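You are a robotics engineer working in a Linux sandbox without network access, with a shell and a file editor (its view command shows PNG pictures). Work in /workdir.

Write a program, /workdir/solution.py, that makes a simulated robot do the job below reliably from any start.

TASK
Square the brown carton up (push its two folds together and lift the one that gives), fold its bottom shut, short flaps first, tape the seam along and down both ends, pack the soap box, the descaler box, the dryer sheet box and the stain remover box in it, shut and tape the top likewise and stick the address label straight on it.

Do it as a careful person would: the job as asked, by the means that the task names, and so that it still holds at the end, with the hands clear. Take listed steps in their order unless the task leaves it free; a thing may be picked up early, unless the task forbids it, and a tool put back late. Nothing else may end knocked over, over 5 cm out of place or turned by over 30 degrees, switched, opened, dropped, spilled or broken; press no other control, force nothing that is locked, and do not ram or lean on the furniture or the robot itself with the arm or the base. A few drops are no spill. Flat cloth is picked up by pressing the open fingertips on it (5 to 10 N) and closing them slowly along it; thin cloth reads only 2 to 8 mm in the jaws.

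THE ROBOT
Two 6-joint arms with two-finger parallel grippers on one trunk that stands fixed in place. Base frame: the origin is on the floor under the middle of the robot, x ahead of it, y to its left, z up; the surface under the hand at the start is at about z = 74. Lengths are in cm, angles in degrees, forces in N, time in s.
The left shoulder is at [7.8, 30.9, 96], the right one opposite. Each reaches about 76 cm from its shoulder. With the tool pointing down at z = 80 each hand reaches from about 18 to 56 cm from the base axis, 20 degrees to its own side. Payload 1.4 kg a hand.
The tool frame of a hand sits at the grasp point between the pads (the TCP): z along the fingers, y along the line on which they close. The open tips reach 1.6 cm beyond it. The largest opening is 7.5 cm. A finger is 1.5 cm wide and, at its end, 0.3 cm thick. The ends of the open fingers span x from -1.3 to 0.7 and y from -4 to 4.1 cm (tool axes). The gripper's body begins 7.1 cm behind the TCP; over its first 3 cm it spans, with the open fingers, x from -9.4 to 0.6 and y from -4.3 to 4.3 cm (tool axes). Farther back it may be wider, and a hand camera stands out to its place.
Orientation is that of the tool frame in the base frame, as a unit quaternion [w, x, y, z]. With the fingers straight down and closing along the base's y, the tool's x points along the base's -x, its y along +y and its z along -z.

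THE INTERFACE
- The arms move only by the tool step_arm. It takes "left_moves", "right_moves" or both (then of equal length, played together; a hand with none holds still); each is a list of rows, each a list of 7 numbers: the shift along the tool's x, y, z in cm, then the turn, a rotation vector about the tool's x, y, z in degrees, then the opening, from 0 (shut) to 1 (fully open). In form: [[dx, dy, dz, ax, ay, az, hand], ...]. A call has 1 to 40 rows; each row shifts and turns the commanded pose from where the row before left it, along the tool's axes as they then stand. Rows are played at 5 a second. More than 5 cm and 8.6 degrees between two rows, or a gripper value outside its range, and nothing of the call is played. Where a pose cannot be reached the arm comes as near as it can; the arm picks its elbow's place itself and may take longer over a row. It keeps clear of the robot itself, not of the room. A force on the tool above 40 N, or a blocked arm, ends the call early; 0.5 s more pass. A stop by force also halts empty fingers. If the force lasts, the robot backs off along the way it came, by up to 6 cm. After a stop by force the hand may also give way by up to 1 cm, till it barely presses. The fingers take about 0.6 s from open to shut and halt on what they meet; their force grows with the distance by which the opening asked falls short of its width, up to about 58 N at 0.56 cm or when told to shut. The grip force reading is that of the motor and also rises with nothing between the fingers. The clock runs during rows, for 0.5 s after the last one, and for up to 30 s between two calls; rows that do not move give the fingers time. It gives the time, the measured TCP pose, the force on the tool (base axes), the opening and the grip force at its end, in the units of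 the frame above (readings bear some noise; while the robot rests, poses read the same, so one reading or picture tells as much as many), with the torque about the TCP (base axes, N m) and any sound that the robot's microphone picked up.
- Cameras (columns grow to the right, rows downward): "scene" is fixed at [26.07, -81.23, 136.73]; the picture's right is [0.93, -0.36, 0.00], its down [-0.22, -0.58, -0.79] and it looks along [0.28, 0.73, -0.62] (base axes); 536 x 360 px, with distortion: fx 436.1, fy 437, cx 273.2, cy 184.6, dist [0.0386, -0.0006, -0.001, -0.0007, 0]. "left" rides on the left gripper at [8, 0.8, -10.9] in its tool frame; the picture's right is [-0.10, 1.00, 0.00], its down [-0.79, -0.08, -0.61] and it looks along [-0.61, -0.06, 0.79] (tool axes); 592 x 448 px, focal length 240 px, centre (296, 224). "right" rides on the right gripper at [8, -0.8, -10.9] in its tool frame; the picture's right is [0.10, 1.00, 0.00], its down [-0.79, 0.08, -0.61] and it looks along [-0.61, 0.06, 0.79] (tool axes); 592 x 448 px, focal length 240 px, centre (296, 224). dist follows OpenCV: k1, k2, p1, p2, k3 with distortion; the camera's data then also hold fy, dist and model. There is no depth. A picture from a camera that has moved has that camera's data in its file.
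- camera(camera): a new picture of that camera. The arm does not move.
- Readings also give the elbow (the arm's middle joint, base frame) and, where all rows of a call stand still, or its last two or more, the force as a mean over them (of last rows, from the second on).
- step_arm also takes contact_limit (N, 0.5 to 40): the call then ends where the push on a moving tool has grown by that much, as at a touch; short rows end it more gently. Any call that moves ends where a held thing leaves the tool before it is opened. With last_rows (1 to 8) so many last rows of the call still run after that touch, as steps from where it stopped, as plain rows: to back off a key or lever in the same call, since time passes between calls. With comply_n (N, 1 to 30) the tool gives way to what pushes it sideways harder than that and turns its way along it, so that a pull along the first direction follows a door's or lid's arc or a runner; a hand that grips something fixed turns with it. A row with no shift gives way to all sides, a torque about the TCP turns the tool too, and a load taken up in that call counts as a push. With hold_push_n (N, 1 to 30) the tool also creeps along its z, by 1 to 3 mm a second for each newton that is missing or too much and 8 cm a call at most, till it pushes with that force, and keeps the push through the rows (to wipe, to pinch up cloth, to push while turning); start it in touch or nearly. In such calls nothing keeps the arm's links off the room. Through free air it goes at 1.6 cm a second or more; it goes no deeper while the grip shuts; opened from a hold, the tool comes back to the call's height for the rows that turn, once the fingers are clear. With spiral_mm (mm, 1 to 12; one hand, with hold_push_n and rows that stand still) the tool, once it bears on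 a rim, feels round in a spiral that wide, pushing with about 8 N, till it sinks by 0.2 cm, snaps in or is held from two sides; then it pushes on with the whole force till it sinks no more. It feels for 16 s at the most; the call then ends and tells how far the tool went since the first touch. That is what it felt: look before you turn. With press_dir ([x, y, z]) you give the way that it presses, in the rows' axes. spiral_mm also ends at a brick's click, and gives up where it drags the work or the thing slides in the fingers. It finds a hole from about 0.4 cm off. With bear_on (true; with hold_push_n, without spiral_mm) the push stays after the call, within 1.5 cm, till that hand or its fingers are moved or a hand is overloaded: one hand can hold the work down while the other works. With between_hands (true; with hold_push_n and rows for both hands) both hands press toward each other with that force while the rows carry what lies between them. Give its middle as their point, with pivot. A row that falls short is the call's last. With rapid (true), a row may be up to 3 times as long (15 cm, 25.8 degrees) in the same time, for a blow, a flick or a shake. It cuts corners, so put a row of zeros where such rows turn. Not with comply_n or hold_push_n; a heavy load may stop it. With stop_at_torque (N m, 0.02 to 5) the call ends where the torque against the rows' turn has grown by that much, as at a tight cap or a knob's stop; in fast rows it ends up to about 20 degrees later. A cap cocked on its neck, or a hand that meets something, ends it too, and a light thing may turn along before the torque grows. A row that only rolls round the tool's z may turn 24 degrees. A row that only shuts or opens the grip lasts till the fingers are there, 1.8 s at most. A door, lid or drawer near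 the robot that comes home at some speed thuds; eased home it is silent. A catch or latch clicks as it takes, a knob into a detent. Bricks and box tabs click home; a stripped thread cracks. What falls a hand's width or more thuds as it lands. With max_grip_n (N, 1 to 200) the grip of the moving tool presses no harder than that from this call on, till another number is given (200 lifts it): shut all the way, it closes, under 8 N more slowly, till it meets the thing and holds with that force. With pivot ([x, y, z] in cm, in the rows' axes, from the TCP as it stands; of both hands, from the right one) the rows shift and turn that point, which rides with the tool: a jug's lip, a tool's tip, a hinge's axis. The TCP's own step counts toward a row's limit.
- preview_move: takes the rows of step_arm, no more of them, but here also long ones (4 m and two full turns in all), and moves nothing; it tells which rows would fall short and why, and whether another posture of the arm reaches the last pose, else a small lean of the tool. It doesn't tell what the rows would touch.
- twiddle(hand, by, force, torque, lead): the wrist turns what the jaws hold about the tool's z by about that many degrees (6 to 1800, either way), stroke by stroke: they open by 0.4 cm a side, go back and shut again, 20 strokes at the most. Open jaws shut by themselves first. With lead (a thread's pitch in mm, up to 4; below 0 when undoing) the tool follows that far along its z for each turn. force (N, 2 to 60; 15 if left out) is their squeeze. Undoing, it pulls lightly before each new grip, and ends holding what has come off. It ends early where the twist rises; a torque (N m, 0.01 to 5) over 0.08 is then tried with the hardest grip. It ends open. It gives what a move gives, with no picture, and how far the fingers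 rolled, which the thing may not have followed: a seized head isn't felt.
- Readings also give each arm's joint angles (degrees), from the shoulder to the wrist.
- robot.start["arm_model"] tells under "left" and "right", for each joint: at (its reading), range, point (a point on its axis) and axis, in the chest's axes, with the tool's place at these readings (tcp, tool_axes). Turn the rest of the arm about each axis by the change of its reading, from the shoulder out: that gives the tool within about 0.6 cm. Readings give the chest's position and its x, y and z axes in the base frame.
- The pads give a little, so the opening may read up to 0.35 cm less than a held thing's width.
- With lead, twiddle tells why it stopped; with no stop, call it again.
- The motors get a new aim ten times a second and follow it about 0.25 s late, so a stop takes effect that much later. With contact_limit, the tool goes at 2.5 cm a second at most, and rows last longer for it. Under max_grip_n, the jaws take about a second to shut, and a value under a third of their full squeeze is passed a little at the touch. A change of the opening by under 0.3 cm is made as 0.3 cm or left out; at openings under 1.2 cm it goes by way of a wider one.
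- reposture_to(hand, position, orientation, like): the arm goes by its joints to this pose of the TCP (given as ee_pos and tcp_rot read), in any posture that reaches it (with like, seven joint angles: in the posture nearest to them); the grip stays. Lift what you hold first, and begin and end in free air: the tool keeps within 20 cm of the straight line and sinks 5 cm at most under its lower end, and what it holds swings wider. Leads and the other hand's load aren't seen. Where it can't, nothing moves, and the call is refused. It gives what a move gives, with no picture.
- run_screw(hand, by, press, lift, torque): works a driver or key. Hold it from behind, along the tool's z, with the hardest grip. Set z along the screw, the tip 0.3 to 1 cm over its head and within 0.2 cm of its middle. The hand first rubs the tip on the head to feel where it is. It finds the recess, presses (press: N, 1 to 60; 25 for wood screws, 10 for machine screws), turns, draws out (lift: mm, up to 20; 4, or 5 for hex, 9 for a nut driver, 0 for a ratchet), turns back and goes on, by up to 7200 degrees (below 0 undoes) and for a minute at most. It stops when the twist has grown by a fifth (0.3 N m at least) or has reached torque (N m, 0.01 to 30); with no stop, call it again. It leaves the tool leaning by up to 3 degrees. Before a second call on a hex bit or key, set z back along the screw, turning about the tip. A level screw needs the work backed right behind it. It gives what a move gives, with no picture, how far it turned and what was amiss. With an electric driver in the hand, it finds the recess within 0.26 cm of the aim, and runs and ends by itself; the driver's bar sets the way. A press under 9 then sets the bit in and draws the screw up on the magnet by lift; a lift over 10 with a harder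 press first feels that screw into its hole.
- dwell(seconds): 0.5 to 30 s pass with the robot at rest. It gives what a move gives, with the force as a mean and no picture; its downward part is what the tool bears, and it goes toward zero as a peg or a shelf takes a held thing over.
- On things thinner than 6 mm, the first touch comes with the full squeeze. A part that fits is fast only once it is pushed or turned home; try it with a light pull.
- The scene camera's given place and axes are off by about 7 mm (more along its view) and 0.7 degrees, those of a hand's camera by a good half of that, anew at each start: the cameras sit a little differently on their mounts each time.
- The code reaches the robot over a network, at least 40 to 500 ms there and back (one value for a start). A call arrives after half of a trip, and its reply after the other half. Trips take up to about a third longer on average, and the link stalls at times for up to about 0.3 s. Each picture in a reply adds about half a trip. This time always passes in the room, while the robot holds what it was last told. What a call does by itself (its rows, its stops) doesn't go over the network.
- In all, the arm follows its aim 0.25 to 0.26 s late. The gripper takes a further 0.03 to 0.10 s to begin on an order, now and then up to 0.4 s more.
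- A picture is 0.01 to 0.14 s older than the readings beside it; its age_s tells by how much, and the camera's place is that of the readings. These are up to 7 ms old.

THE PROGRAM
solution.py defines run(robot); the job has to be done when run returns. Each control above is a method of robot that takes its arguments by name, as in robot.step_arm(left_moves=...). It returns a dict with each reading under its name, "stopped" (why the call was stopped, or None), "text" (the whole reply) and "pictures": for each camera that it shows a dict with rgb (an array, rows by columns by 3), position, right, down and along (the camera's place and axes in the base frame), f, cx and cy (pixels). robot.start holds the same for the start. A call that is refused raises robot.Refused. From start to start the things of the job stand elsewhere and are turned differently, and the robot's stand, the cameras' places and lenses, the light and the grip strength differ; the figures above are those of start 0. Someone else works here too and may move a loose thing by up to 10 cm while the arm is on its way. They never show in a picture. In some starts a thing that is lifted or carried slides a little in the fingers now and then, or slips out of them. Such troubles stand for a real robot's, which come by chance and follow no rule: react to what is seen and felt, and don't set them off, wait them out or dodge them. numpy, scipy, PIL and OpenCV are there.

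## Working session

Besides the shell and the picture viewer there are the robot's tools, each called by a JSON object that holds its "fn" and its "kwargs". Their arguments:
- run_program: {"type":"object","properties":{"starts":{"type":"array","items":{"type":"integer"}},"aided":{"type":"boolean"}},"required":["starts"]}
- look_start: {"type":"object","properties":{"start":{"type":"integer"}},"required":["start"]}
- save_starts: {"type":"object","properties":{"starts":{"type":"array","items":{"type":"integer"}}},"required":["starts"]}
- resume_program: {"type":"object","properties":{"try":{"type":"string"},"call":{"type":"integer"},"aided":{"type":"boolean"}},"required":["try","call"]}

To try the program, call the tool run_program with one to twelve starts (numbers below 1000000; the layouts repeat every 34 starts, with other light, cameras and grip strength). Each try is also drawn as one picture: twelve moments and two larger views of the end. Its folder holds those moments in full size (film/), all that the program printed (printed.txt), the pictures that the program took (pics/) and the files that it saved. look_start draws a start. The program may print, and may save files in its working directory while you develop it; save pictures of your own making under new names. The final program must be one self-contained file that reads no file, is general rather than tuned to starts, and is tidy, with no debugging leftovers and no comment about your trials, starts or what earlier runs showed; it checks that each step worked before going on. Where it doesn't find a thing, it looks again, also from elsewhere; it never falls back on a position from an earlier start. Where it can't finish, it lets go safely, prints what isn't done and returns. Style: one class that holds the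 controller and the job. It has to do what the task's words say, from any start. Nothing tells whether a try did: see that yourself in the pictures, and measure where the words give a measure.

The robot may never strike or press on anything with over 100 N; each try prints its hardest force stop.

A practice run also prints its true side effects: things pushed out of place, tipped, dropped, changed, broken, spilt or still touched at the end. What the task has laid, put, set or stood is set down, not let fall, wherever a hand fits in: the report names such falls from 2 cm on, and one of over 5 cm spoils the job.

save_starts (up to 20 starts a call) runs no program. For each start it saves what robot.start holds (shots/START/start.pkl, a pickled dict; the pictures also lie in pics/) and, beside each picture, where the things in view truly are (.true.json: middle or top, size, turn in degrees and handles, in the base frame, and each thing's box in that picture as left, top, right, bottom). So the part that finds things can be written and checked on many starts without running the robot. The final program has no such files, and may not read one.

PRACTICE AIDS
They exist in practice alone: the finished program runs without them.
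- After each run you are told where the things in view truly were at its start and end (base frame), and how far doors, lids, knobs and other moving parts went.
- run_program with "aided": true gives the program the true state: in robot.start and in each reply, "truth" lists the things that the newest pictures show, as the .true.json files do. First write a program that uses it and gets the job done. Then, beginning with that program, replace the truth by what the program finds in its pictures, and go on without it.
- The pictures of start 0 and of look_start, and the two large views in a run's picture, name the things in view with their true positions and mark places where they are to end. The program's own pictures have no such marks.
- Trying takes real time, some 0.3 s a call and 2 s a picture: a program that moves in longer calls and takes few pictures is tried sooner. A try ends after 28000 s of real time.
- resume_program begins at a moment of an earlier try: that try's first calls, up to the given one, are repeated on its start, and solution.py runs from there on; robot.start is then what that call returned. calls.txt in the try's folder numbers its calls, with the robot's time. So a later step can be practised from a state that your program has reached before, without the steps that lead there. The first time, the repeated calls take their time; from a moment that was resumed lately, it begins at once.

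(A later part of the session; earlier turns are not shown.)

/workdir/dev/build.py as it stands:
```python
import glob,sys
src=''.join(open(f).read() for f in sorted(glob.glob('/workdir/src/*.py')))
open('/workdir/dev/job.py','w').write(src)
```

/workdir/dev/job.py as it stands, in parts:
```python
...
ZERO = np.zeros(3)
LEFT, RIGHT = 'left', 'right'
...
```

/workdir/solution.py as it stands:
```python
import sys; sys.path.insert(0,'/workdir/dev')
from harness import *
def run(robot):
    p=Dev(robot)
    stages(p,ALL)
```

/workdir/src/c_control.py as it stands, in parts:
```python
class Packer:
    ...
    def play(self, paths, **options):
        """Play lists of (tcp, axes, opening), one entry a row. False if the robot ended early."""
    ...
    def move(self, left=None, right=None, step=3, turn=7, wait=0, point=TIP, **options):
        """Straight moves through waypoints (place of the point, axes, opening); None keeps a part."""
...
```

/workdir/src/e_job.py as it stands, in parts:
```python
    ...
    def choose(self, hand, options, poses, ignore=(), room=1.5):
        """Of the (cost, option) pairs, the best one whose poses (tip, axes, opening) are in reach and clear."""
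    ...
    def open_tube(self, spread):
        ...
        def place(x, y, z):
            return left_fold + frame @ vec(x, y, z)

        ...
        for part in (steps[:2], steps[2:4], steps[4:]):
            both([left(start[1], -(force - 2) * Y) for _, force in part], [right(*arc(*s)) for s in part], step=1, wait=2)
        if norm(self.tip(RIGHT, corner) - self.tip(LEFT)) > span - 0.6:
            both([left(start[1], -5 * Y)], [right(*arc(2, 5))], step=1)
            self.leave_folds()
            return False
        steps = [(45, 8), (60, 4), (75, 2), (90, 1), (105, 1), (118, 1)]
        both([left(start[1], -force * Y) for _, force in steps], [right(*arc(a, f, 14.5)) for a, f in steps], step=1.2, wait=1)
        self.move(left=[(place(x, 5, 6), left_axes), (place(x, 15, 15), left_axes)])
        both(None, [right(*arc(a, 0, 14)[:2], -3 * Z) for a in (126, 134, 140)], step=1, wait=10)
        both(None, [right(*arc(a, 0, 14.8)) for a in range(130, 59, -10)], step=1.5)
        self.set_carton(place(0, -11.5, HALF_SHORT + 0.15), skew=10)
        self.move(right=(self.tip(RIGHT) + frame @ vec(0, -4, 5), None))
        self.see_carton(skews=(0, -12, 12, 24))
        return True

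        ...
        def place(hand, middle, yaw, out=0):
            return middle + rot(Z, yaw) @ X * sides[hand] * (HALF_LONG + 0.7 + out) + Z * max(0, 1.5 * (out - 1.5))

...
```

```bash
cd /workdir; cat dev/harness.py dev/mock.py dev/out.sh dev/mont.py dev/vt.py; cat tmp/mock0.txt tmp/mock1.txt | cut -c1-200 | head -70
```

```text
"""Development harness: logging, checkpoints, truth in place of vision, mock robot."""
import sys,os,pickle,glob,time,traceback,inspect
sys.path.insert(0,'/workdir/dev')
import job
from job import *
from scipy.optimize import least_squares
np.set_printoptions(precision=1,suppress=True,linewidth=220)
SKIP=('robot','reading','T','random')
def carton_truth(T,lastn=None):
    M={'':(0,-7.6,0),'back wall':(0,7.6,0),'left wall':(10.65,0,0),'right wall':(-10.65,0,0)}
    for e,k in(('bottom',-1),('top',1)):
        M.update({f'front {e} flap':(0,-7.5,5.05*k),f'back {e} flap':(0,7.5,5.05*k),f'left {e} flap':(10.6,0,4.7*k),f'right {e} flap':(-10.6,0,4.7*k)})
    ns=[t['n'] for n,t in T.items() if n.startswith('brown carton') and 'inside' not in n]
    ok=[k for k in ns if ns.count(k)>=4]
    if not ok: return None
    nn=max(ok); a,b=[],[]
    for k,m in M.items():
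        t=T.get(('brown carton '+k).strip())
        if t and t['n']>=nn: a.append(m); b.append(t['pivot'] if 'flap' in k else t['centre'])
    a,b=np.array(a),np.array(b); sh0=0
    for k,f in(('left wall',1),('right wall',1),('back wall',-1)):
        t=T.get('brown carton '+k)
        if t and t['n']>=nn: sh0=np.radians(t['now']-90)*f
    def model(sh): q=a.copy(); q[:,0]+=a[:,1]*np.sin(sh); q[:,1]*=np.cos(sh); return q
    q=model(sh0); R0=Rotation.align_vectors(b-b.mean(0),q-q.mean(0))[0]
    res=lambda x:np.r_[(x[3:6]+Rotation.from_rotvec(x[:3]).apply(model(x[6]))-b).ravel(),(x[6]-sh0)*(30 if sh0 else .05)]
    x=least_squares(res,np.r_[R0.as_rotvec(),b.mean(0),sh0]).x; R=Rotation.from_rotvec(x[:3]).as_matrix()
    fl={''.join(w[0] if w!='bottom' else 'B' for w in n.split()[2:-1]):t['now'] for n,t in sorted(T.items()) if t['n']>=nn and n.endswith('flap')}
    return x[3:6],R,-np.degrees(x[6]),fl,nn
def flat_truth(T):
    """centre and heading of u (to the left) of the flat carton"""
    M={'':(0,7.5),'back wall':(0,-7.5),'left wall':(0,10.5),'right wall':(0,-10.5)}
    for e,k in(('bottom',-1),('top',1)):
        M.update({f'front {e} flap':(8.9*k,7.5),f'back {e} flap':(8.9*k,-7.5),f'left {e} flap':(8.5*k,10.5),f'right {e} flap':(8.5*k,-10.5)})
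    a,b=[],[]
    for k,m in M.items():
        t=T.get(('brown carton '+k).strip())
        if t: a.append(complex(*m)); b.append(complex(*t['centre'][:2]))
    a,b=np.array(a),np.array(b); r=((b-b.mean())*np.conj(a-a.mean())).sum(); r/=abs(r); c=b.mean()-r*a.mean()
    return vec(c.real,c.imag,TABLE+0.5),np.degrees(np.angle(r))+90
class Proxy:
    def __init__(s,robot,n=0):
        s.r=robot; s.n=n; s.start=robot.start; s.T={}; s.Refused=robot.Refused; s.note(robot.start); s.mock=type(robot).__name__=='Mock'; s.t0=time.time()
    def note(s,r):
        for t in r.get('truth',[]): s.T[t['name']]=dict(t,n=s.n)
    def carton(s):
        c=carton_truth(s.T)
        if c is None or c[4]!=s.n: return ''
        p,R,sk,fl,_=c
        return f' C{p} y{heading(R[:,0]):.0f} uz{np.degrees(np.arcsin(R[2,0])):.0f} w{heading((np.cross(R[:,0],Z)@R[:,2],R[2,2])):.0f} sk{sk:.0f} '+' '.join(f'{k}{v:.0f}' for k,v in fl.items() if abs(v)>2.5 and not 88.5<v<91.5)
    def where(s):
        return '/'.join(f'{f.function}:{f.lineno}' for f in inspect.stack(0)[2:] if f.filename.endswith('job.py') and f.function not in('play','move','run','<lambda>','work'))[:60]
    def camera(s,camera):
        r=s.r.camera(camera=camera); s.n+=1; s.note(r)
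        if not s.mock:
            with open('shots.pkl','ab') as o: pickle.dump(dict(n=s.n,camera=camera,where=s.where(),T=s.T,state=s.p.state(),reading={k:v for k,v in s.p.reading.items() if k not in('pictures','truth')},pic=r['pictures'][camera]),o)
        return r
    def step_arm(s,**kw):
        p=s.p; warn=''; aim=dict(p.aim)
        for h in OTHER:
            P,R,g=aim[h]
            for row in kw.get(h+'_moves',[]): P,R,g=P+R@row[:3],R@spin(row[3:6]),row[6]
            aim[h]=(P,R,g)
        old_aim=p.aim; p.aim=aim
        try: return s.step2(kw)
        finally: p.aim=old_aim
    def step2(s,kw):
        p=s.p; warn=''
        for h in OTHER:
            if h+'_moves' in kw:
                m=inverse(h,*p.aim[h][:2])
                if m[1]<3: warn+=f' !!{h} margin {m[1]:.0f} {m[0]}'
                if s.mock:
                    c=p.clearance(h,m[0],p.aim[h][2],ignore=list(p.obstacles)+['table'])
                    if c<0:
                        a,ra=p.balls(h,m[0],p.aim[h][2]); b,rb=p.balls(OTHER[h],p.joints(OTHER[h]),p.aim[OTHER[h]][2])
                        D=norm(a[:,None]-b[None])-ra[:,None]-rb; i,j=np.unravel_index(D.argmin(),D.shape)
                        warn+=f' !!{h} arms {D.min():.1f} ball {i}/{len(a)} {a[i]} vs {j}/{len(b)} trunk {min((box_distance(a,t)-ra).min() for t in TRUNK):.1f}'
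        r=s.r.step_arm(**kw); s.n+=1; s.note(r); old=p.reading; p.reading=r
        o=f'#{s.n} {s.where()}'
        for h in OTHER:
            if h+'_moves' in kw: o+=f' {h[0].upper()}{p.tip(h)} e{norm(p.pose(h)[0]-p.aim[h][0]):.1f} F{norm(p.force(h)):.0f} g{p.gap(h):.2f}'
        extra={k:v for k,v in r.items() if not k.startswith(('left_','right_','chest')) and k not in('t','text','truth','pictures','arm_model','stops so far') and 'joints allow' not in k and v}
        for l in r['text'].split('\n'):
            if 'leant' in l: warn+=' !!'+l
        if 'label' in o and not s.mock:
            t=s.T['address label']; warn+=f" LAB{'?' if t['n']<s.n else ''}{vec(*t['centre'])} y{t['yaw']:.0f} t{t['tilt']} z{t['foot_top_z']} {t['size']}"
        if not s.mock:
            print(o+s.carton()+warn,str(extra)[:200] if extra else '')
            with open('log.pkl','ab') as f: pickle.dump((s.n,dict(p.aim),{k:v for k,v in r.items() if k!='pictures'}),f)
        elif warn: print(o+warn)
        return r
PUSH=job.pushing
class Mock:
    mock=True
    class Refused(Exception): pass
    def __init__(s,n):
        from viz import truth
        s.start=pickle.load(open(f'/workdir/shots/{n%34}/start.pkl','rb')); s.start['truth']=list(truth(n).values()); s.rows=0; s.layout=n%34; s.pushes=[]
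        def spy(hand,p,axes,*a,**k):
            P,R=PUSH(hand,p,axes,*a,**k); pt=k.get('point',a[2] if len(a)>2 else TIP); s.pushes=s.pushes[-40:]+[(hand,P-R@pt,R,p-axes@pt,axes)]; return P,R
        job.pushing=spy
    def step_arm(s,**k):
        r={a:b for a,b in s.start.items() if a not in('truth','pictures')}; r['stopped']=None; r['text']=''
        for h in OTHER:
            p,R,g=s.p.aim[h]
            for hh,P1,R1,P0,R0 in s.pushes[::-1]:
                if hh==h and np.abs(R1-R).max()<1e-6 and norm(P1-p)<4: p,R=P0+p-P1,R0; break
            q=Rotation.from_matrix(R).as_quat(); r[h+'_ee_pos']=list(p); r[h+'_tcp_rot']=[q[3],*q[:3]]
            for row in k.get(h+'_moves',[]):
                assert norm(row[:3])<=5 and norm(row[3:6])<=8.6,row
        s.rows+=max(len(k.get(h+'_moves',[])) for h in OTHER)
        return r
    def camera(s,camera): return {'pictures':s.start['pictures']}
class Dev(Packer):
    """truth in place of vision"""
    def __init__(s,robot,load=None):
        px=Proxy(robot); px.p=s
        if px.mock: robot.p=s
        Packer.__init__(s,px)
        if load:
            d=pickle.load(open(load,'rb')); px.n=d.pop('n'); T=d.pop('T'); px.T={**T,**{k:dict(v,n=px.n) for k,v in px.T.items()}} if not px.mock else T
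            r=d.pop('reading'); s.__dict__.update(d)
            if px.mock or 'left_ee_pos' not in s.reading: s.reading=r
    def state(s): return {k:v for k,v in s.__dict__.items() if k not in SKIP}
    def save(s,name):
        if s.robot.mock: return
        pickle.dump(dict(s.state(),n=s.robot.n,T=s.robot.T,reading={k:v for k,v in s.reading.items() if k!='pictures'}),open(f'{name}.pkl','wb')); print('CKPT',name,'call',s.robot.n)
    def shoot(s,*cams):
        for c in cams: s.robot.camera(camera=c)
    def true_carton(s):
        p,R,sk,fl,n=carton_truth(s.robot.T)
        if n<s.robot.n-3: print('   stale truth',n)
        for flip in (np.diag([1,1,1]),np.diag([1,-1,-1]),np.diag([-1,-1,1]),np.diag([-1,1,-1])):
            if np.trace(s.axes.T@R@flip)>2: break
        R=R@flip
        return p,heading(R[:,0]),sk*(-flip[0,0]*flip[1,1])
    def see_carton(s,hands=(LEFT,RIGHT),skews=(0,)):
        for h in hands: s.go_and_look(h,s.centre)
        if s.robot.mock: return
        views=s.look('scene',*hands); p,yaw,sk=s.true_carton(); f=s.fit_carton(views,4,skews)
        print('   saw carton off',p-s.centre,'yaw %.1f skew %.1f->%.1f'%(yaw-heading(s.axes[:,0]),s.skew,sk),'FIT err',f.values[:4]-vec(*p[:2],yaw,sk),f.values[4:],'q%.2f'%f.found,f.doubt[:4])
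        s.set_carton(p,rot(Z,yaw-heading(s.axes[:,0]))@s.axes,sk)
    def see_seam(s): 
        if not s.robot.mock:
            s.shoot('left','scene'); p,yaw,sk=s.true_carton(); print('   seam off',s.axes.T@(p-s.centre),'yaw %.1f'%(yaw-heading(s.axes[:,0])))
            s.set_carton(p,rot(Z,yaw-heading(s.axes[:,0]))@s.axes,sk)
    def see_folds(s):
        if not s.robot.mock: s.shoot('left','right'); s.set_flat_carton(*flat_truth(s.robot.T))
    def find_flat_carton(s):
        s.look_round(); s.set_flat_carton(*flat_truth(s.robot.T))
    def see_label(s): s.shoot('left')
    def look(s,*c):
        return [] if s.robot.mock else Packer.look(s,*c)
    pictures=False
    def see_gun(s,*a,**k):
        if s.robot.mock: return
        s.shoot('right'); t=s.robot.T.get('red tape gun')
        if t and t['n']==s.robot.n:
            print('   saw gun off',vec(*t['handles'][0])-s.gun[0],t['yaw']-s.gun[1]); s.set_gun(t['handles'][0],t['yaw'])
    def see_box(s,hand,name):
        if s.robot.mock: return
        s.shoot(hand); t=s.robot.T.get(name)
        if t['n']<s.robot.n: print('   stale box',t['n'])
        else:
            print('   saw',name,'off',vec(*t['centre'])-s.obstacles[name][0],'%.0f'%wrap(t['yaw']-heading(s.obstacles[name][1][:,0]),180)); s.true_box(name)
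    def true_box(s,name):
        t=s.robot.T[name]; b=BOXES[name]; high=t['foot_top_z'][1]-t['foot_top_z'][0]
        s.set_box(name,t['centre'],t['yaw'],min((b,b[[0,2,1]],b[[1,2,0]]),key=lambda z:abs(z[2]-high)))
    def find_box(s,name):
        s.shoot('scene'); s.true_box(name); print('   found',name,s.robot.T[name])
    def survey(s):
        T=s.robot.T; s.look_round(); s.set_flat_carton(*flat_truth(T))
        if s.robot.mock:
            w=pickle.load(open('/workdir/dev/world.pkl','rb'))[s.robot.r.layout]; s.table_edge=5*round(w['edge']/5); g=w['gun']
            if s.robot.r.layout in (23,33): s.table_edge=20
            hy=T['pump housing']['centre'][1] if 'pump housing' in T else {2:56,3:56,16:56,23:36,24:56,25:41,29:46,30:41}[s.robot.r.layout]
            if g[1]>0 or g[2]>35: g=vec(s.table_edge+16,hy-101,10)
            s.set_gun(g,g[2])
        else:
            t=T['red tape gun']; s.set_gun(t['handles'][0],t['yaw']); b=T['carton leaflet']['centre'] if 'carton leaflet' in T else vec(*T['pump housing']['centre'])+vec(41.3,-65,0); s.table_edge=b[0]-53.8; hy=b[1]+65
        s.obstacles['board']=(vec(s.table_edge+53.8,hy-65,87),np.eye(3),vec(9.6,21,13)); s.obstacles['others']=(vec(s.table_edge+20,hy+9,TABLE),np.eye(3),vec(13,15,7))
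        s.gun_home=s.gun; s.choose_spot(); print('   edge',s.table_edge,'spot',vec(*s.spot),'gun',s.gun[0],'%.0f'%s.gun[1],'flat',s.centre,'%.0f'%heading(s.axes[:,0]))
        for n in BOXES: s.set_box(n,T[n]['centre'],T[n]['yaw'])
        t=T['address label']; s.label=(vec(*t['centre']),t['yaw']+90)
        f=rot(Z,t['yaw']+90); s.obstacles['feeder']=(vec(*t['centre'][:2],TABLE+3.75)+f@X*2.6,f,vec(5.9,6,3.75))
    def gap(s,h):
        if not s.robot.mock: return Packer.gap(s,h)
        f=inspect.stack(0)[1].function
        return 2.2 if 'gun' in f else BOXES[inspect.stack(0)[1].frame.f_locals['name']][1] if 'box' in f else 0.3
    def choose(s,hand,options,poses,*a,**k):
        o=Packer.choose(s,hand,options,poses,*a,**k)
        if inspect.stack(0)[2].function not in('grasp_cost','<listcomp>','pack') and (s.verbose or s.chosen_cost>4): print('   chose',inspect.stack(0)[1].function,hand,'cost %.1f'%s.chosen_cost,'base',[round(c,2) for c,x in options if x is o])
        return o
    verbose=False
    def far_flap_angle(s): return Packer.far_flap_angle(s)
    def trace(s,t):
        if not s.robot.mock: print('      ',t)
    def move_box(s,hand,name,places):
        a=s.obstacles[name][0]; r=Packer.move_box(s,hand,name,places); print('   moved',name[:4],hand[0],a[:2],'->',s.obstacles[name][0][:2],len(places),'c%.1f'%s.chosen_cost); return r
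def stages(p,names):
    for n in names:
        p.save(n if not os.path.exists(n+'.pkl') else n+'2')
        if not p.robot.mock: print('==',n)
        try: getattr(p,n)()
        except RuntimeError as e:
            print('FAILED',n,e); return False
    p.save('end'); return True
ALL=['survey','clear_space','square_up','bring_to_work_spot','stand_up','fold_flaps','turn_for_taping','tape_seam','turn_over','pack','pinch_far_flap','fold_flaps','turn_for_taping','tape_seam','see_carton','take_label','stick_label','return_gun']
import sys,importlib.util,time,os; sys.path.insert(0,'/workdir/dev'); os.chdir('/workdir/tmp')
from harness import Mock
sp=importlib.util.spec_from_file_location('sol','/workdir/solution.py'); m=importlib.util.module_from_spec(sp); sp.loader.exec_module(m)
for a in sys.argv[1:]:
    t=time.time(); r=Mock(int(a)); print('START',a); m.run(r); print('calls',r.p.robot.n,'rows',r.rows,'cpu %.0f'%(time.time()-t))
#!/bin/bash
# print the log of the newest run (or of the given ones)
cd /workdir/runs; d=${1:-$(ls -d */ | tail -1)}; grep -v '^truly' $d/printed.txt | cut -c1-${2:-230}
import cv2,numpy as np,sys,glob
def mont(ims,cols,fn,scale=1):
    ims=[cv2.resize(i,None,fx=scale,fy=scale,interpolation=cv2.INTER_CUBIC if scale>1 else cv2.INTER_AREA) for i in ims]
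    h=max(i.shape[0] for i in ims);w=max(i.shape[1] for i in ims)
    rows=(len(ims)+cols-1)//cols
    M=np.zeros((rows*h,cols*w,3),np.uint8)
    for k,i in enumerate(ims):
        M[k//cols*h:k//cols*h+i.shape[0],k%cols*w:k%cols*w+i.shape[1]]=i
    cv2.imwrite(fn,M)
if __name__=='__main__':
    # mont.py cols scale files...
    ims=[]
    for f in sys.argv[3:]:
        im=cv2.imread(f)
        if f.endswith(('left.png','right.png')): im=cv2.rotate(im,cv2.ROTATE_180)
        cv2.putText(im,f.split('/')[-1][:-4],(4,16),0,0.55,(0,255,255),1,cv2.LINE_AA)
        ims.append(im)
    mont(ims,int(sys.argv[1]),'/workdir/tmp/m.png',float(sys.argv[2]))
"""vision tests on the saved starts"""
import sys; sys.path.insert(0,'/workdir/dev')
from layouts import *
from mont import mont
class R0:
    def __init__(s,st): s.start=st
def start_views(n):
    st=pickle.load(open(f'/workdir/shots/{n}/start.pkl','rb')); p=Packer(R0(st))
    V=[p.view(c,st['pictures'][c]) for c in ('scene','left','right')]
    for v in V: v.rgb=np.array(st['pictures'][v.camera]['rgb'])
    return p,V
def overlay(v,solids,im=None,col=(0,255,0),s=1):
    im=cv2.resize(v.rgb[:,:,::-1],None,fx=s,fy=s) if im is None else im
    w,n=outline(v,solids,2)
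    for q in project(v,w@np.vstack(solids)):
        if np.abs(q).max()<3000: cv2.circle(im,tuple(np.round((q+.5)*s-.5).astype(int)),0,col,1)
    return im
if __name__=='__main__':
    E={}
    for n in map(int,sys.argv[1:]):
        t0=time.time(); p,V=start_views(n); o=layout(n); line=f'{n:2d}'; fits=[]
        for name,col,shapes,h,area,yaws in [('carton','carton',[lying(FLAT)],.5,800,range(50,131,10)),('red tape gun','gun',[gun_shape],4,80,range(-20,70,10))]+[(b,b,[lying(BOXES[b])],2,40,range(0,180,20)) for b in BOXES]+[('address label','label',[lying(LABEL,TABLE+7.5)],7.5,80,range(-40,41,15))]:
            f=p.seek(V,col,shapes,h,area,yaws)
            if f is None: line+=f' |{name[:4]} none'; continue
            fits.append((f,shapes[0]))
            if name in o:
                c,yaw=o[name][:2]
                if 'gun' in name: c=vec(*truth(n)[name]['handles'][0])
                e=np.r_[f.values[:2]-c[:2],wrap(f.values[2]-yaw-90*('label' in name),180)]; E.setdefault(name,[]).append(e)
                line+=f' |{name[:4]} {e[0]:4.1f} {e[1]:4.1f} {e[2]:3.0f} q{f.found:.2f}'
            else: line+=f' |{name[:4]}@{f.values[0]:3.0f} {f.values[1]:3.0f} {f.values[2]:3.0f} q{f.found:.2f}'
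        print(line,'%.0fs'%(time.time()-t0))
        ims=[]
        for i in range(3):
            im=None
            for f,sh in fits: im=overlay(f.views[i],sh(f.values),im)
            ims.append(im)
        mont(ims,3,f'/workdir/tmp/v{n}.png')
    for k,e in E.items(): print(k,np.median(e,0).round(2),np.median(np.abs(e),0).round(2))
START 0
   edge 30 spot [ 42. -21.] gun [ 54.  -55.8  76.9] -4 flat [ 52.2 -27.4  74.5] 90
   moved soap l [41.6  1.5] -> [41.  7.] 87 c0.2
   moved drye l [51.9  5.2] -> [53.  7.] 66 c0.5
   moved stai l [53.4 -5.3] -> [41. 25.] 79 c1.0
#41 open_tube:715/square_up:643 R[ 52.3 -42.7  91.7] e0.0 F0 g0.30 !!right margin 2 [-24.5  59.2  29.7  85.8 -29.  -19.8]
   chose gun_rest right cost 5.6 base [np.float64(5.24)]
   moved soap l [41.  7.] -> [41.  0.] 36 c0.0
   moved desc l [49.3 18.7] -> [41.  0.] 37 c0.0
   moved drye l [53.  7.] -> [41.  0.] 43 c0.0
   moved stai l [41. 25.] -> [41.  0.] 44 c0.0
calls 382 rows 3348 cpu 29
START 2
   edge 30 spot [ 42. -21.] gun [ 48.8 -47.8  76.9] 4 flat [ 47.5 -11.1  74.5] 70
   moved soap l [37.3 10.6] -> [41. 31.] 108 c0.6
   moved stai l [68.1 -3.6] -> [53. 37.] 43 c1.3
#30 open_tube:711/square_up:643 L[57.2 20.5 89. ] e0.0 F1 g0.30 !!left margin -34 [ 0.3 73.8 13.8 94.6 36.2 17.5]
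Traceback (most recent call last):
  File "/workdir/dev/mock.py", line 5, in <module>
    t=time.time(); r=Mock(int(a)); print('START',a); m.run(r); print('calls',r.p.robot.n,'rows',r.rows,'cpu %.0f'%(time.time()-t))
                                                     ~~~~~^^^
  File "/workdir/solution.py", line 5, in run
    stages(p,ALL)
    ~~~~~~^^^^^^^
  File "/workdir/dev/harness.py", line 205, in stages
    try: getattr(p,n)()
         ~~~~~~~~~~~~^^
  File "/workdir/dev/job.py", line 643, in square_up
    if self.open_tube(spread):
       ~~~~~~~~~~~~~~^^^^^^^^
  File "/workdir/dev/job.py", line 716, in open_tube
    self.see_carton(skews=(0, -12, 12, 24))
    ~~~~~~~~~~~~~~~^^^^^^^^^^^^^^^^^^^^^^^^
  File "/workdir/dev/harness.py", line 139, in see_carton
    for h in hands: s.go_and_look(h,s.centre)
                    ~~~~~~~~~~~~~^^^^^^^^^^^^
  File "/workdir/dev/job.py", line 527, in go_and_look
    self.travel(hand, *pose, 1)
    ~~~~~~~~~~~^^^^^^^^^^^^^^^^
  File "/workdir/dev/job.py", line 477, in travel
    if not self.play({hand: [(*pose, opening) for pose in zip(tcp, r)]}):
           ~~~~~~~~~^^^^^^^^^^^^^^^^^^^^^^^^^^^^^^^^^^^^^^^^^^^^^^^^^^^^
  File "/workdir/dev/job.py", line 373, in play
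    self.reading = self.robot.step_arm(**rows, **options)
                   ~~~~~~~~~~~~~~~~~~~^^^^^^^^^^^^^^^^^^^
  File "/workdir/dev/harness.py", line 65, in step_arm
    try: return s.step2(kw)
                ~~~~~~~^^^^
  File "/workdir/dev/harness.py", line 79, in step2
    r=s.r.step_arm(**kw); s.n+=1; s.note(r); old=p.reading; p.reading=r
  File "/workdir/dev/harness.py", line 111, in step_arm
    assert norm(row[:3])<=5 and norm(row[3:6])<=8.6,row
           ^^^^^^^^^^^^^^^^^^^^^^^^^^^^^^^^^^^^^^^^
AssertionError: [3.4852119943849154, -3.8785904775445426, -0.5802576268140658, -2.6557662340159913, -2.3678430895411546, 6.665319255206569, 1.0]
START 1
   edge 25 spot [ 41. -21.] gun [ 35.7 -66.9  76.9] 8 flat [ 37.9 -32.1  74.5] 76
   moved soap l [32.   0.8] -> [35.  7.] 159 c0.2
   moved drye l [42.7 -4.9] -> [41. 16.] 113 c0.6
   moved stai l [60.8 -8. ] -> [53. 19.] 54 c0.8
   moved desc l [47.8  8.6] -> [35.  0.] 64 c0.0
   moved drye l [41. 16.] -> [35.  0.] 74 c0.0
   moved stai l [53. 19.] -> [35.  0.] 76 c0.0
calls 375 rows 3278 cpu 26
START 3
   edge 25 spot [ 41.  -19.7] gun [ 39.6 -44.5  76.9] 13 flat [42.4 -9.  74.5] 90
   moved soap l [29.6 16.2] -> [35.  0.] 68 c0.0
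   moved desc l [44.7 35.2] -> [35.  0.] 67 c0.0
   moved drye l [46.5 22.9] -> [35.  0.] 62 c0.0
   moved stai l [57.9 13.4] -> [35.  0.] 69 c0.0
calls 362 rows 3177 cpu 18
```

```bash
cd /workdir; python - <<'E'
import re
f='src/c_control.py'; s=open(f).read()
s=s.replace("""        if not self.play({hand: [(*pose, opening) for pose in zip(tcp, r)]}):
""","""        if not self.move(**{hand: [(*pose, opening) for pose in zip(tcp, r)]}, step=4.9, turn=8.5, point=ZERO):
""")
open(f,'w').write(s)
f='src/e_job.py'; s=open(f).read()
s=s.replace("""        self.move(left=[(place(x, 5, 6), left_axes), (place(x, 15, 15), left_axes)])
""","""        aside = self.choose(LEFT, [(0.1 * back, place(x - back, 14, 12)) for back in (0, 4, 8, 12, 16)],
                            lambda p: [(p, left_axes, 0)], ('carton', 'arm'))
        self.move(left=[(place(x, 5, 6), left_axes), (aside, left_axes)])
""")
open(f,'w').write(s)
E
python dev/build.py; export OMP_NUM_THREADS=1 OPENBLAS_NUM_THREADS=1; (python dev/mock.py 2 4 6 8 10 12 14 16 > tmp/mock0.txt 2>&1 &) ; python dev/mock.py 18 20 22 24 26 28 30 32 > tmp/mock1.txt 2>&1; sleep 20; cat tmp/mock0.txt tmp/mock1.txt | grep -v moved | cut -c1-170
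```

```text
START 2
   edge 30 spot [ 42. -21.] gun [ 48.8 -47.8  76.9] 4 flat [ 47.5 -11.1  74.5] 70
   chose gun_rest right cost 4.5 base [np.float64(4.08)]
calls 374 rows 3320 cpu 24
START 4
   edge 25 spot [ 41. -21.] gun [ 41.  -55.   76.9] 10 flat [ 41.3 -15.9  74.5] 70
   chose plan_grasp left cost 5.5 base [3.55]
   chose plan_grasp left cost 5.5 base [3.55]
calls 367 rows 3140 cpu 23
START 6
   edge 25 spot [ 41.  -17.2] gun [ 41.4 -44.9  76.9] 26 flat [48.3 -9.3 74.5] 76
   chose open_tube left cost 24.6 base [1.08]
   chose carry left cost 14.9 base [2.3]
calls 359 rows 3143 cpu 20
START 8
   edge 30 spot [ 42. -21.] gun [ 49.2 -51.8  76.9] 21 flat [ 46.5 -15.6  74.5] 118
calls 358 rows 3167 cpu 22
START 10
   edge 25 spot [ 41. -21.] gun [ 41.  -65.   76.9] 10 flat [ 39.3 -29.8  74.5] 79
   chose plan_grasp left cost 4.1 base [3.4]
   chose plan_grasp left cost 4.1 base [3.4]
calls 383 rows 3290 cpu 28
START 12
   edge 35 spot [ 45. -21.] gun [ 49.2 -65.8  76.9] 12 flat [ 52.4 -29.   74.5] 90
#33 open_tube:717/square_up:643 R[ 51.6 -44.3  91.7] e0.0 F0 g0.30 !!right margin -0 [-26.5  60.8  26.6  88.3 -29.1 -21.8]
#59 fold:793/fold_flaps:835 L[49.1 -9.2 94. ] e1.2 F1 g0.30 R[ 51.  -19.8  95.2] e0.8 F0 g0.30 !!left margin -9 [-38.7  65.1  15.8  71.1  20.   30.5]
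   chose gun_rest right cost 4.2 base [np.float64(3.83)]
   chose plan_grasp right cost 10.7 base [5.34]
   chose plan_grasp right cost 10.7 base [5.34]
calls 376 rows 3344 cpu 26
START 14
   edge 30 spot [ 42. -21.] gun [ 40.7 -57.2  76.9] 10 flat [ 49.  -22.4  74.5] 105
   chose plan_grasp left cost 4.4 base [2.89]
   chose plan_grasp left cost 4.4 base [2.89]
#237 take_box:1154/move_box:1175/fetch:1246/pack:1297 L[66.4 -7.8 84.4] e0.0 F1 g0.30 !!left margin 1 [-31.3  76.5  26.   23.6  -0.3 -15.1]
calls 366 rows 3229 cpu 21
START 16
   edge 25 spot [ 41. -21.] gun [ 43.7 -50.1  76.9] 23 flat [ 41.1 -13.4  74.5] 63
calls 358 rows 3097 cpu 21
START 18
   edge 30 spot [ 42. -21.] gun [ 49.3 -49.8  76.9] 15 flat [ 43.6 -12.   74.5] 100
#16 open_tube:717/square_up:643 R[ 46.4 -27.1  91.7] e0.0 F1 g0.30 !!right margin 0 [ -5.   48.2  51.   87.8 -24.1 -16.7]
calls 358 rows 3198 cpu 22
START 20
   edge 25 spot [ 41. -21.] gun [ 45.8 -62.   76.9] 6 flat [ 42.  -32.3  74.5] 82
#35 both:679/open_tube:704/square_up:643 L[ 43.  -14.1  74.2] e12.8 F2 g0.30 R[ 38.8 -50.7  77. ] e13.5 F1 g0.30 !!right margin 3 [-32.1  60.1  71.4  85.1 -42.6 -28.2]
#41 open_tube:717/square_up:643 R[ 39.2 -47.4  91.7] e0.0 F1 g0.30 !!right margin -2 [-35.2  45.2  56.6  90.4 -22.  -29.9]
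   chose gun_rest right cost 4.1 base [np.float64(3.97)]
calls 383 rows 3275 cpu 26
START 22
   edge 35 spot [ 45. -21.] gun [ 51.1 -60.3  76.9] 4 flat [ 50.2 -22.1  74.5] 93
#25 open_tube:717/square_up:643 R[ 50.8 -37.5  91.7] e0.0 F0 g0.30 !!right margin -6 [-18.1  61.1  25.9  94.  -26.1 -19.1]
#51 fold:793/fold_flaps:835 L[49.1 -9.2 94. ] e1.2 F1 g0.30 R[ 51.  -19.8  95.2] e0.8 F0 g0.30 !!left margin -9 [-38.7  65.1  15.8  71.1  20.   30.5]
   chose gun_rest right cost 4.9 base [np.float64(4.31)]
   chose move_box left cost 5.2 base [np.float64(1.28)]
#237 take_box:1154/move_box:1175/fetch:1246/pack:1297 R[ 69.  -18.8  84. ] e0.0 F0 g0.30 !!right margin 2 [  5.4  71.6  27.3  48.1 -26.7 -52.9]
calls 365 rows 3238 cpu 25
START 24
   edge 25 spot [ 41.  -18.8] gun [ 39.6 -40.2  76.9] -3 flat [ 41.1 -10.3  74.5] 100
   chose gun_rest right cost 4.1 base [np.float64(3.92)]
calls 369 rows 3190 cpu 20
START 26
   edge 25 spot [ 41. -21.] gun [ 40.2 -59.5  76.9] 12 flat [ 42.4 -24.   74.5] 90
#13 move_box:1192/fetch:1246/clear_space:1239 L[33.5  7.  85.5] e0.0 F1 g0.30 !!left arms 31.9 ball 16/24 [ 23.8   3.5 102.9] vs 23/24 trunk -0.1
   chose move_box right cost 4.9 base [np.float64(1.72)]
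   chose open_tube left cost 129.8 base [1.08]
#23 travel:477/open_tube:681/square_up:643 L[39.4 -4.5 80. ] e0.0 F1 g0.30 !!left arms -6.1 ball 17/24 [ 37.7   6.2 103.1] vs 15/24 trunk 3.0
calls 376 rows 3266 cpu 25
START 28
   edge 35 spot [ 45. -21.] gun [ 54.1 -49.6  76.9] 6 flat [ 45.4 -19.   74.5] 97
#42 fold:793/fold_flaps:835 L[49.1 -9.2 94. ] e1.2 F0 g0.30 R[ 51.  -19.8  95.2] e0.8 F1 g0.30 !!left margin -9 [-38.7  65.1  15.8  71.1  20.   30.5]
   chose gun_rest right cost 4.9 base [np.float64(4.79)]
calls 359 rows 3156 cpu 25
START 30
   edge 30 spot [ 42. -21.] gun [ 53.4 -57.5  76.9] -3 flat [ 50.2 -24.6  74.5] 97
#25 open_tube:717/square_up:643 R[ 52.2 -39.8  91.7] e0.0 F1 g0.30 !!right margin 0 [-21.1  58.9  30.2  87.6 -29.2 -24. ]
   chose gun_rest right cost 5.5 base [np.float64(5.3)]
   chose plan_grasp left cost 4.4 base [3.79]
   chose plan_grasp left cost 4.4 base [3.79]
calls 367 rows 3289 cpu 22
START 32
   edge 30 spot [ 42. -21.] gun [ 44.3 -55.6  76.9] 10 flat [ 47.4 -19.   74.5] 90
#9 take_box:1154/move_box:1175/fetch:1246/clear_space:1239 R[63.9 -0.5 84. ] e0.0 F0 g0.30 !!right margin -2 [ 23.1  73.7  23.5  47.2 -22.9 -46.8]
   chose open_tube left cost 101.9 base [0.58]
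#14 travel:477/open_tube:681/square_up:643 L[50.4  0.5 80. ] e0.0 F0 g0.30 !!left arms -3.8 ball 18/24 [ 46.9  15.4 104.3] vs 16/24 trunk 2.6
calls 357 rows 3155 cpu 21
```

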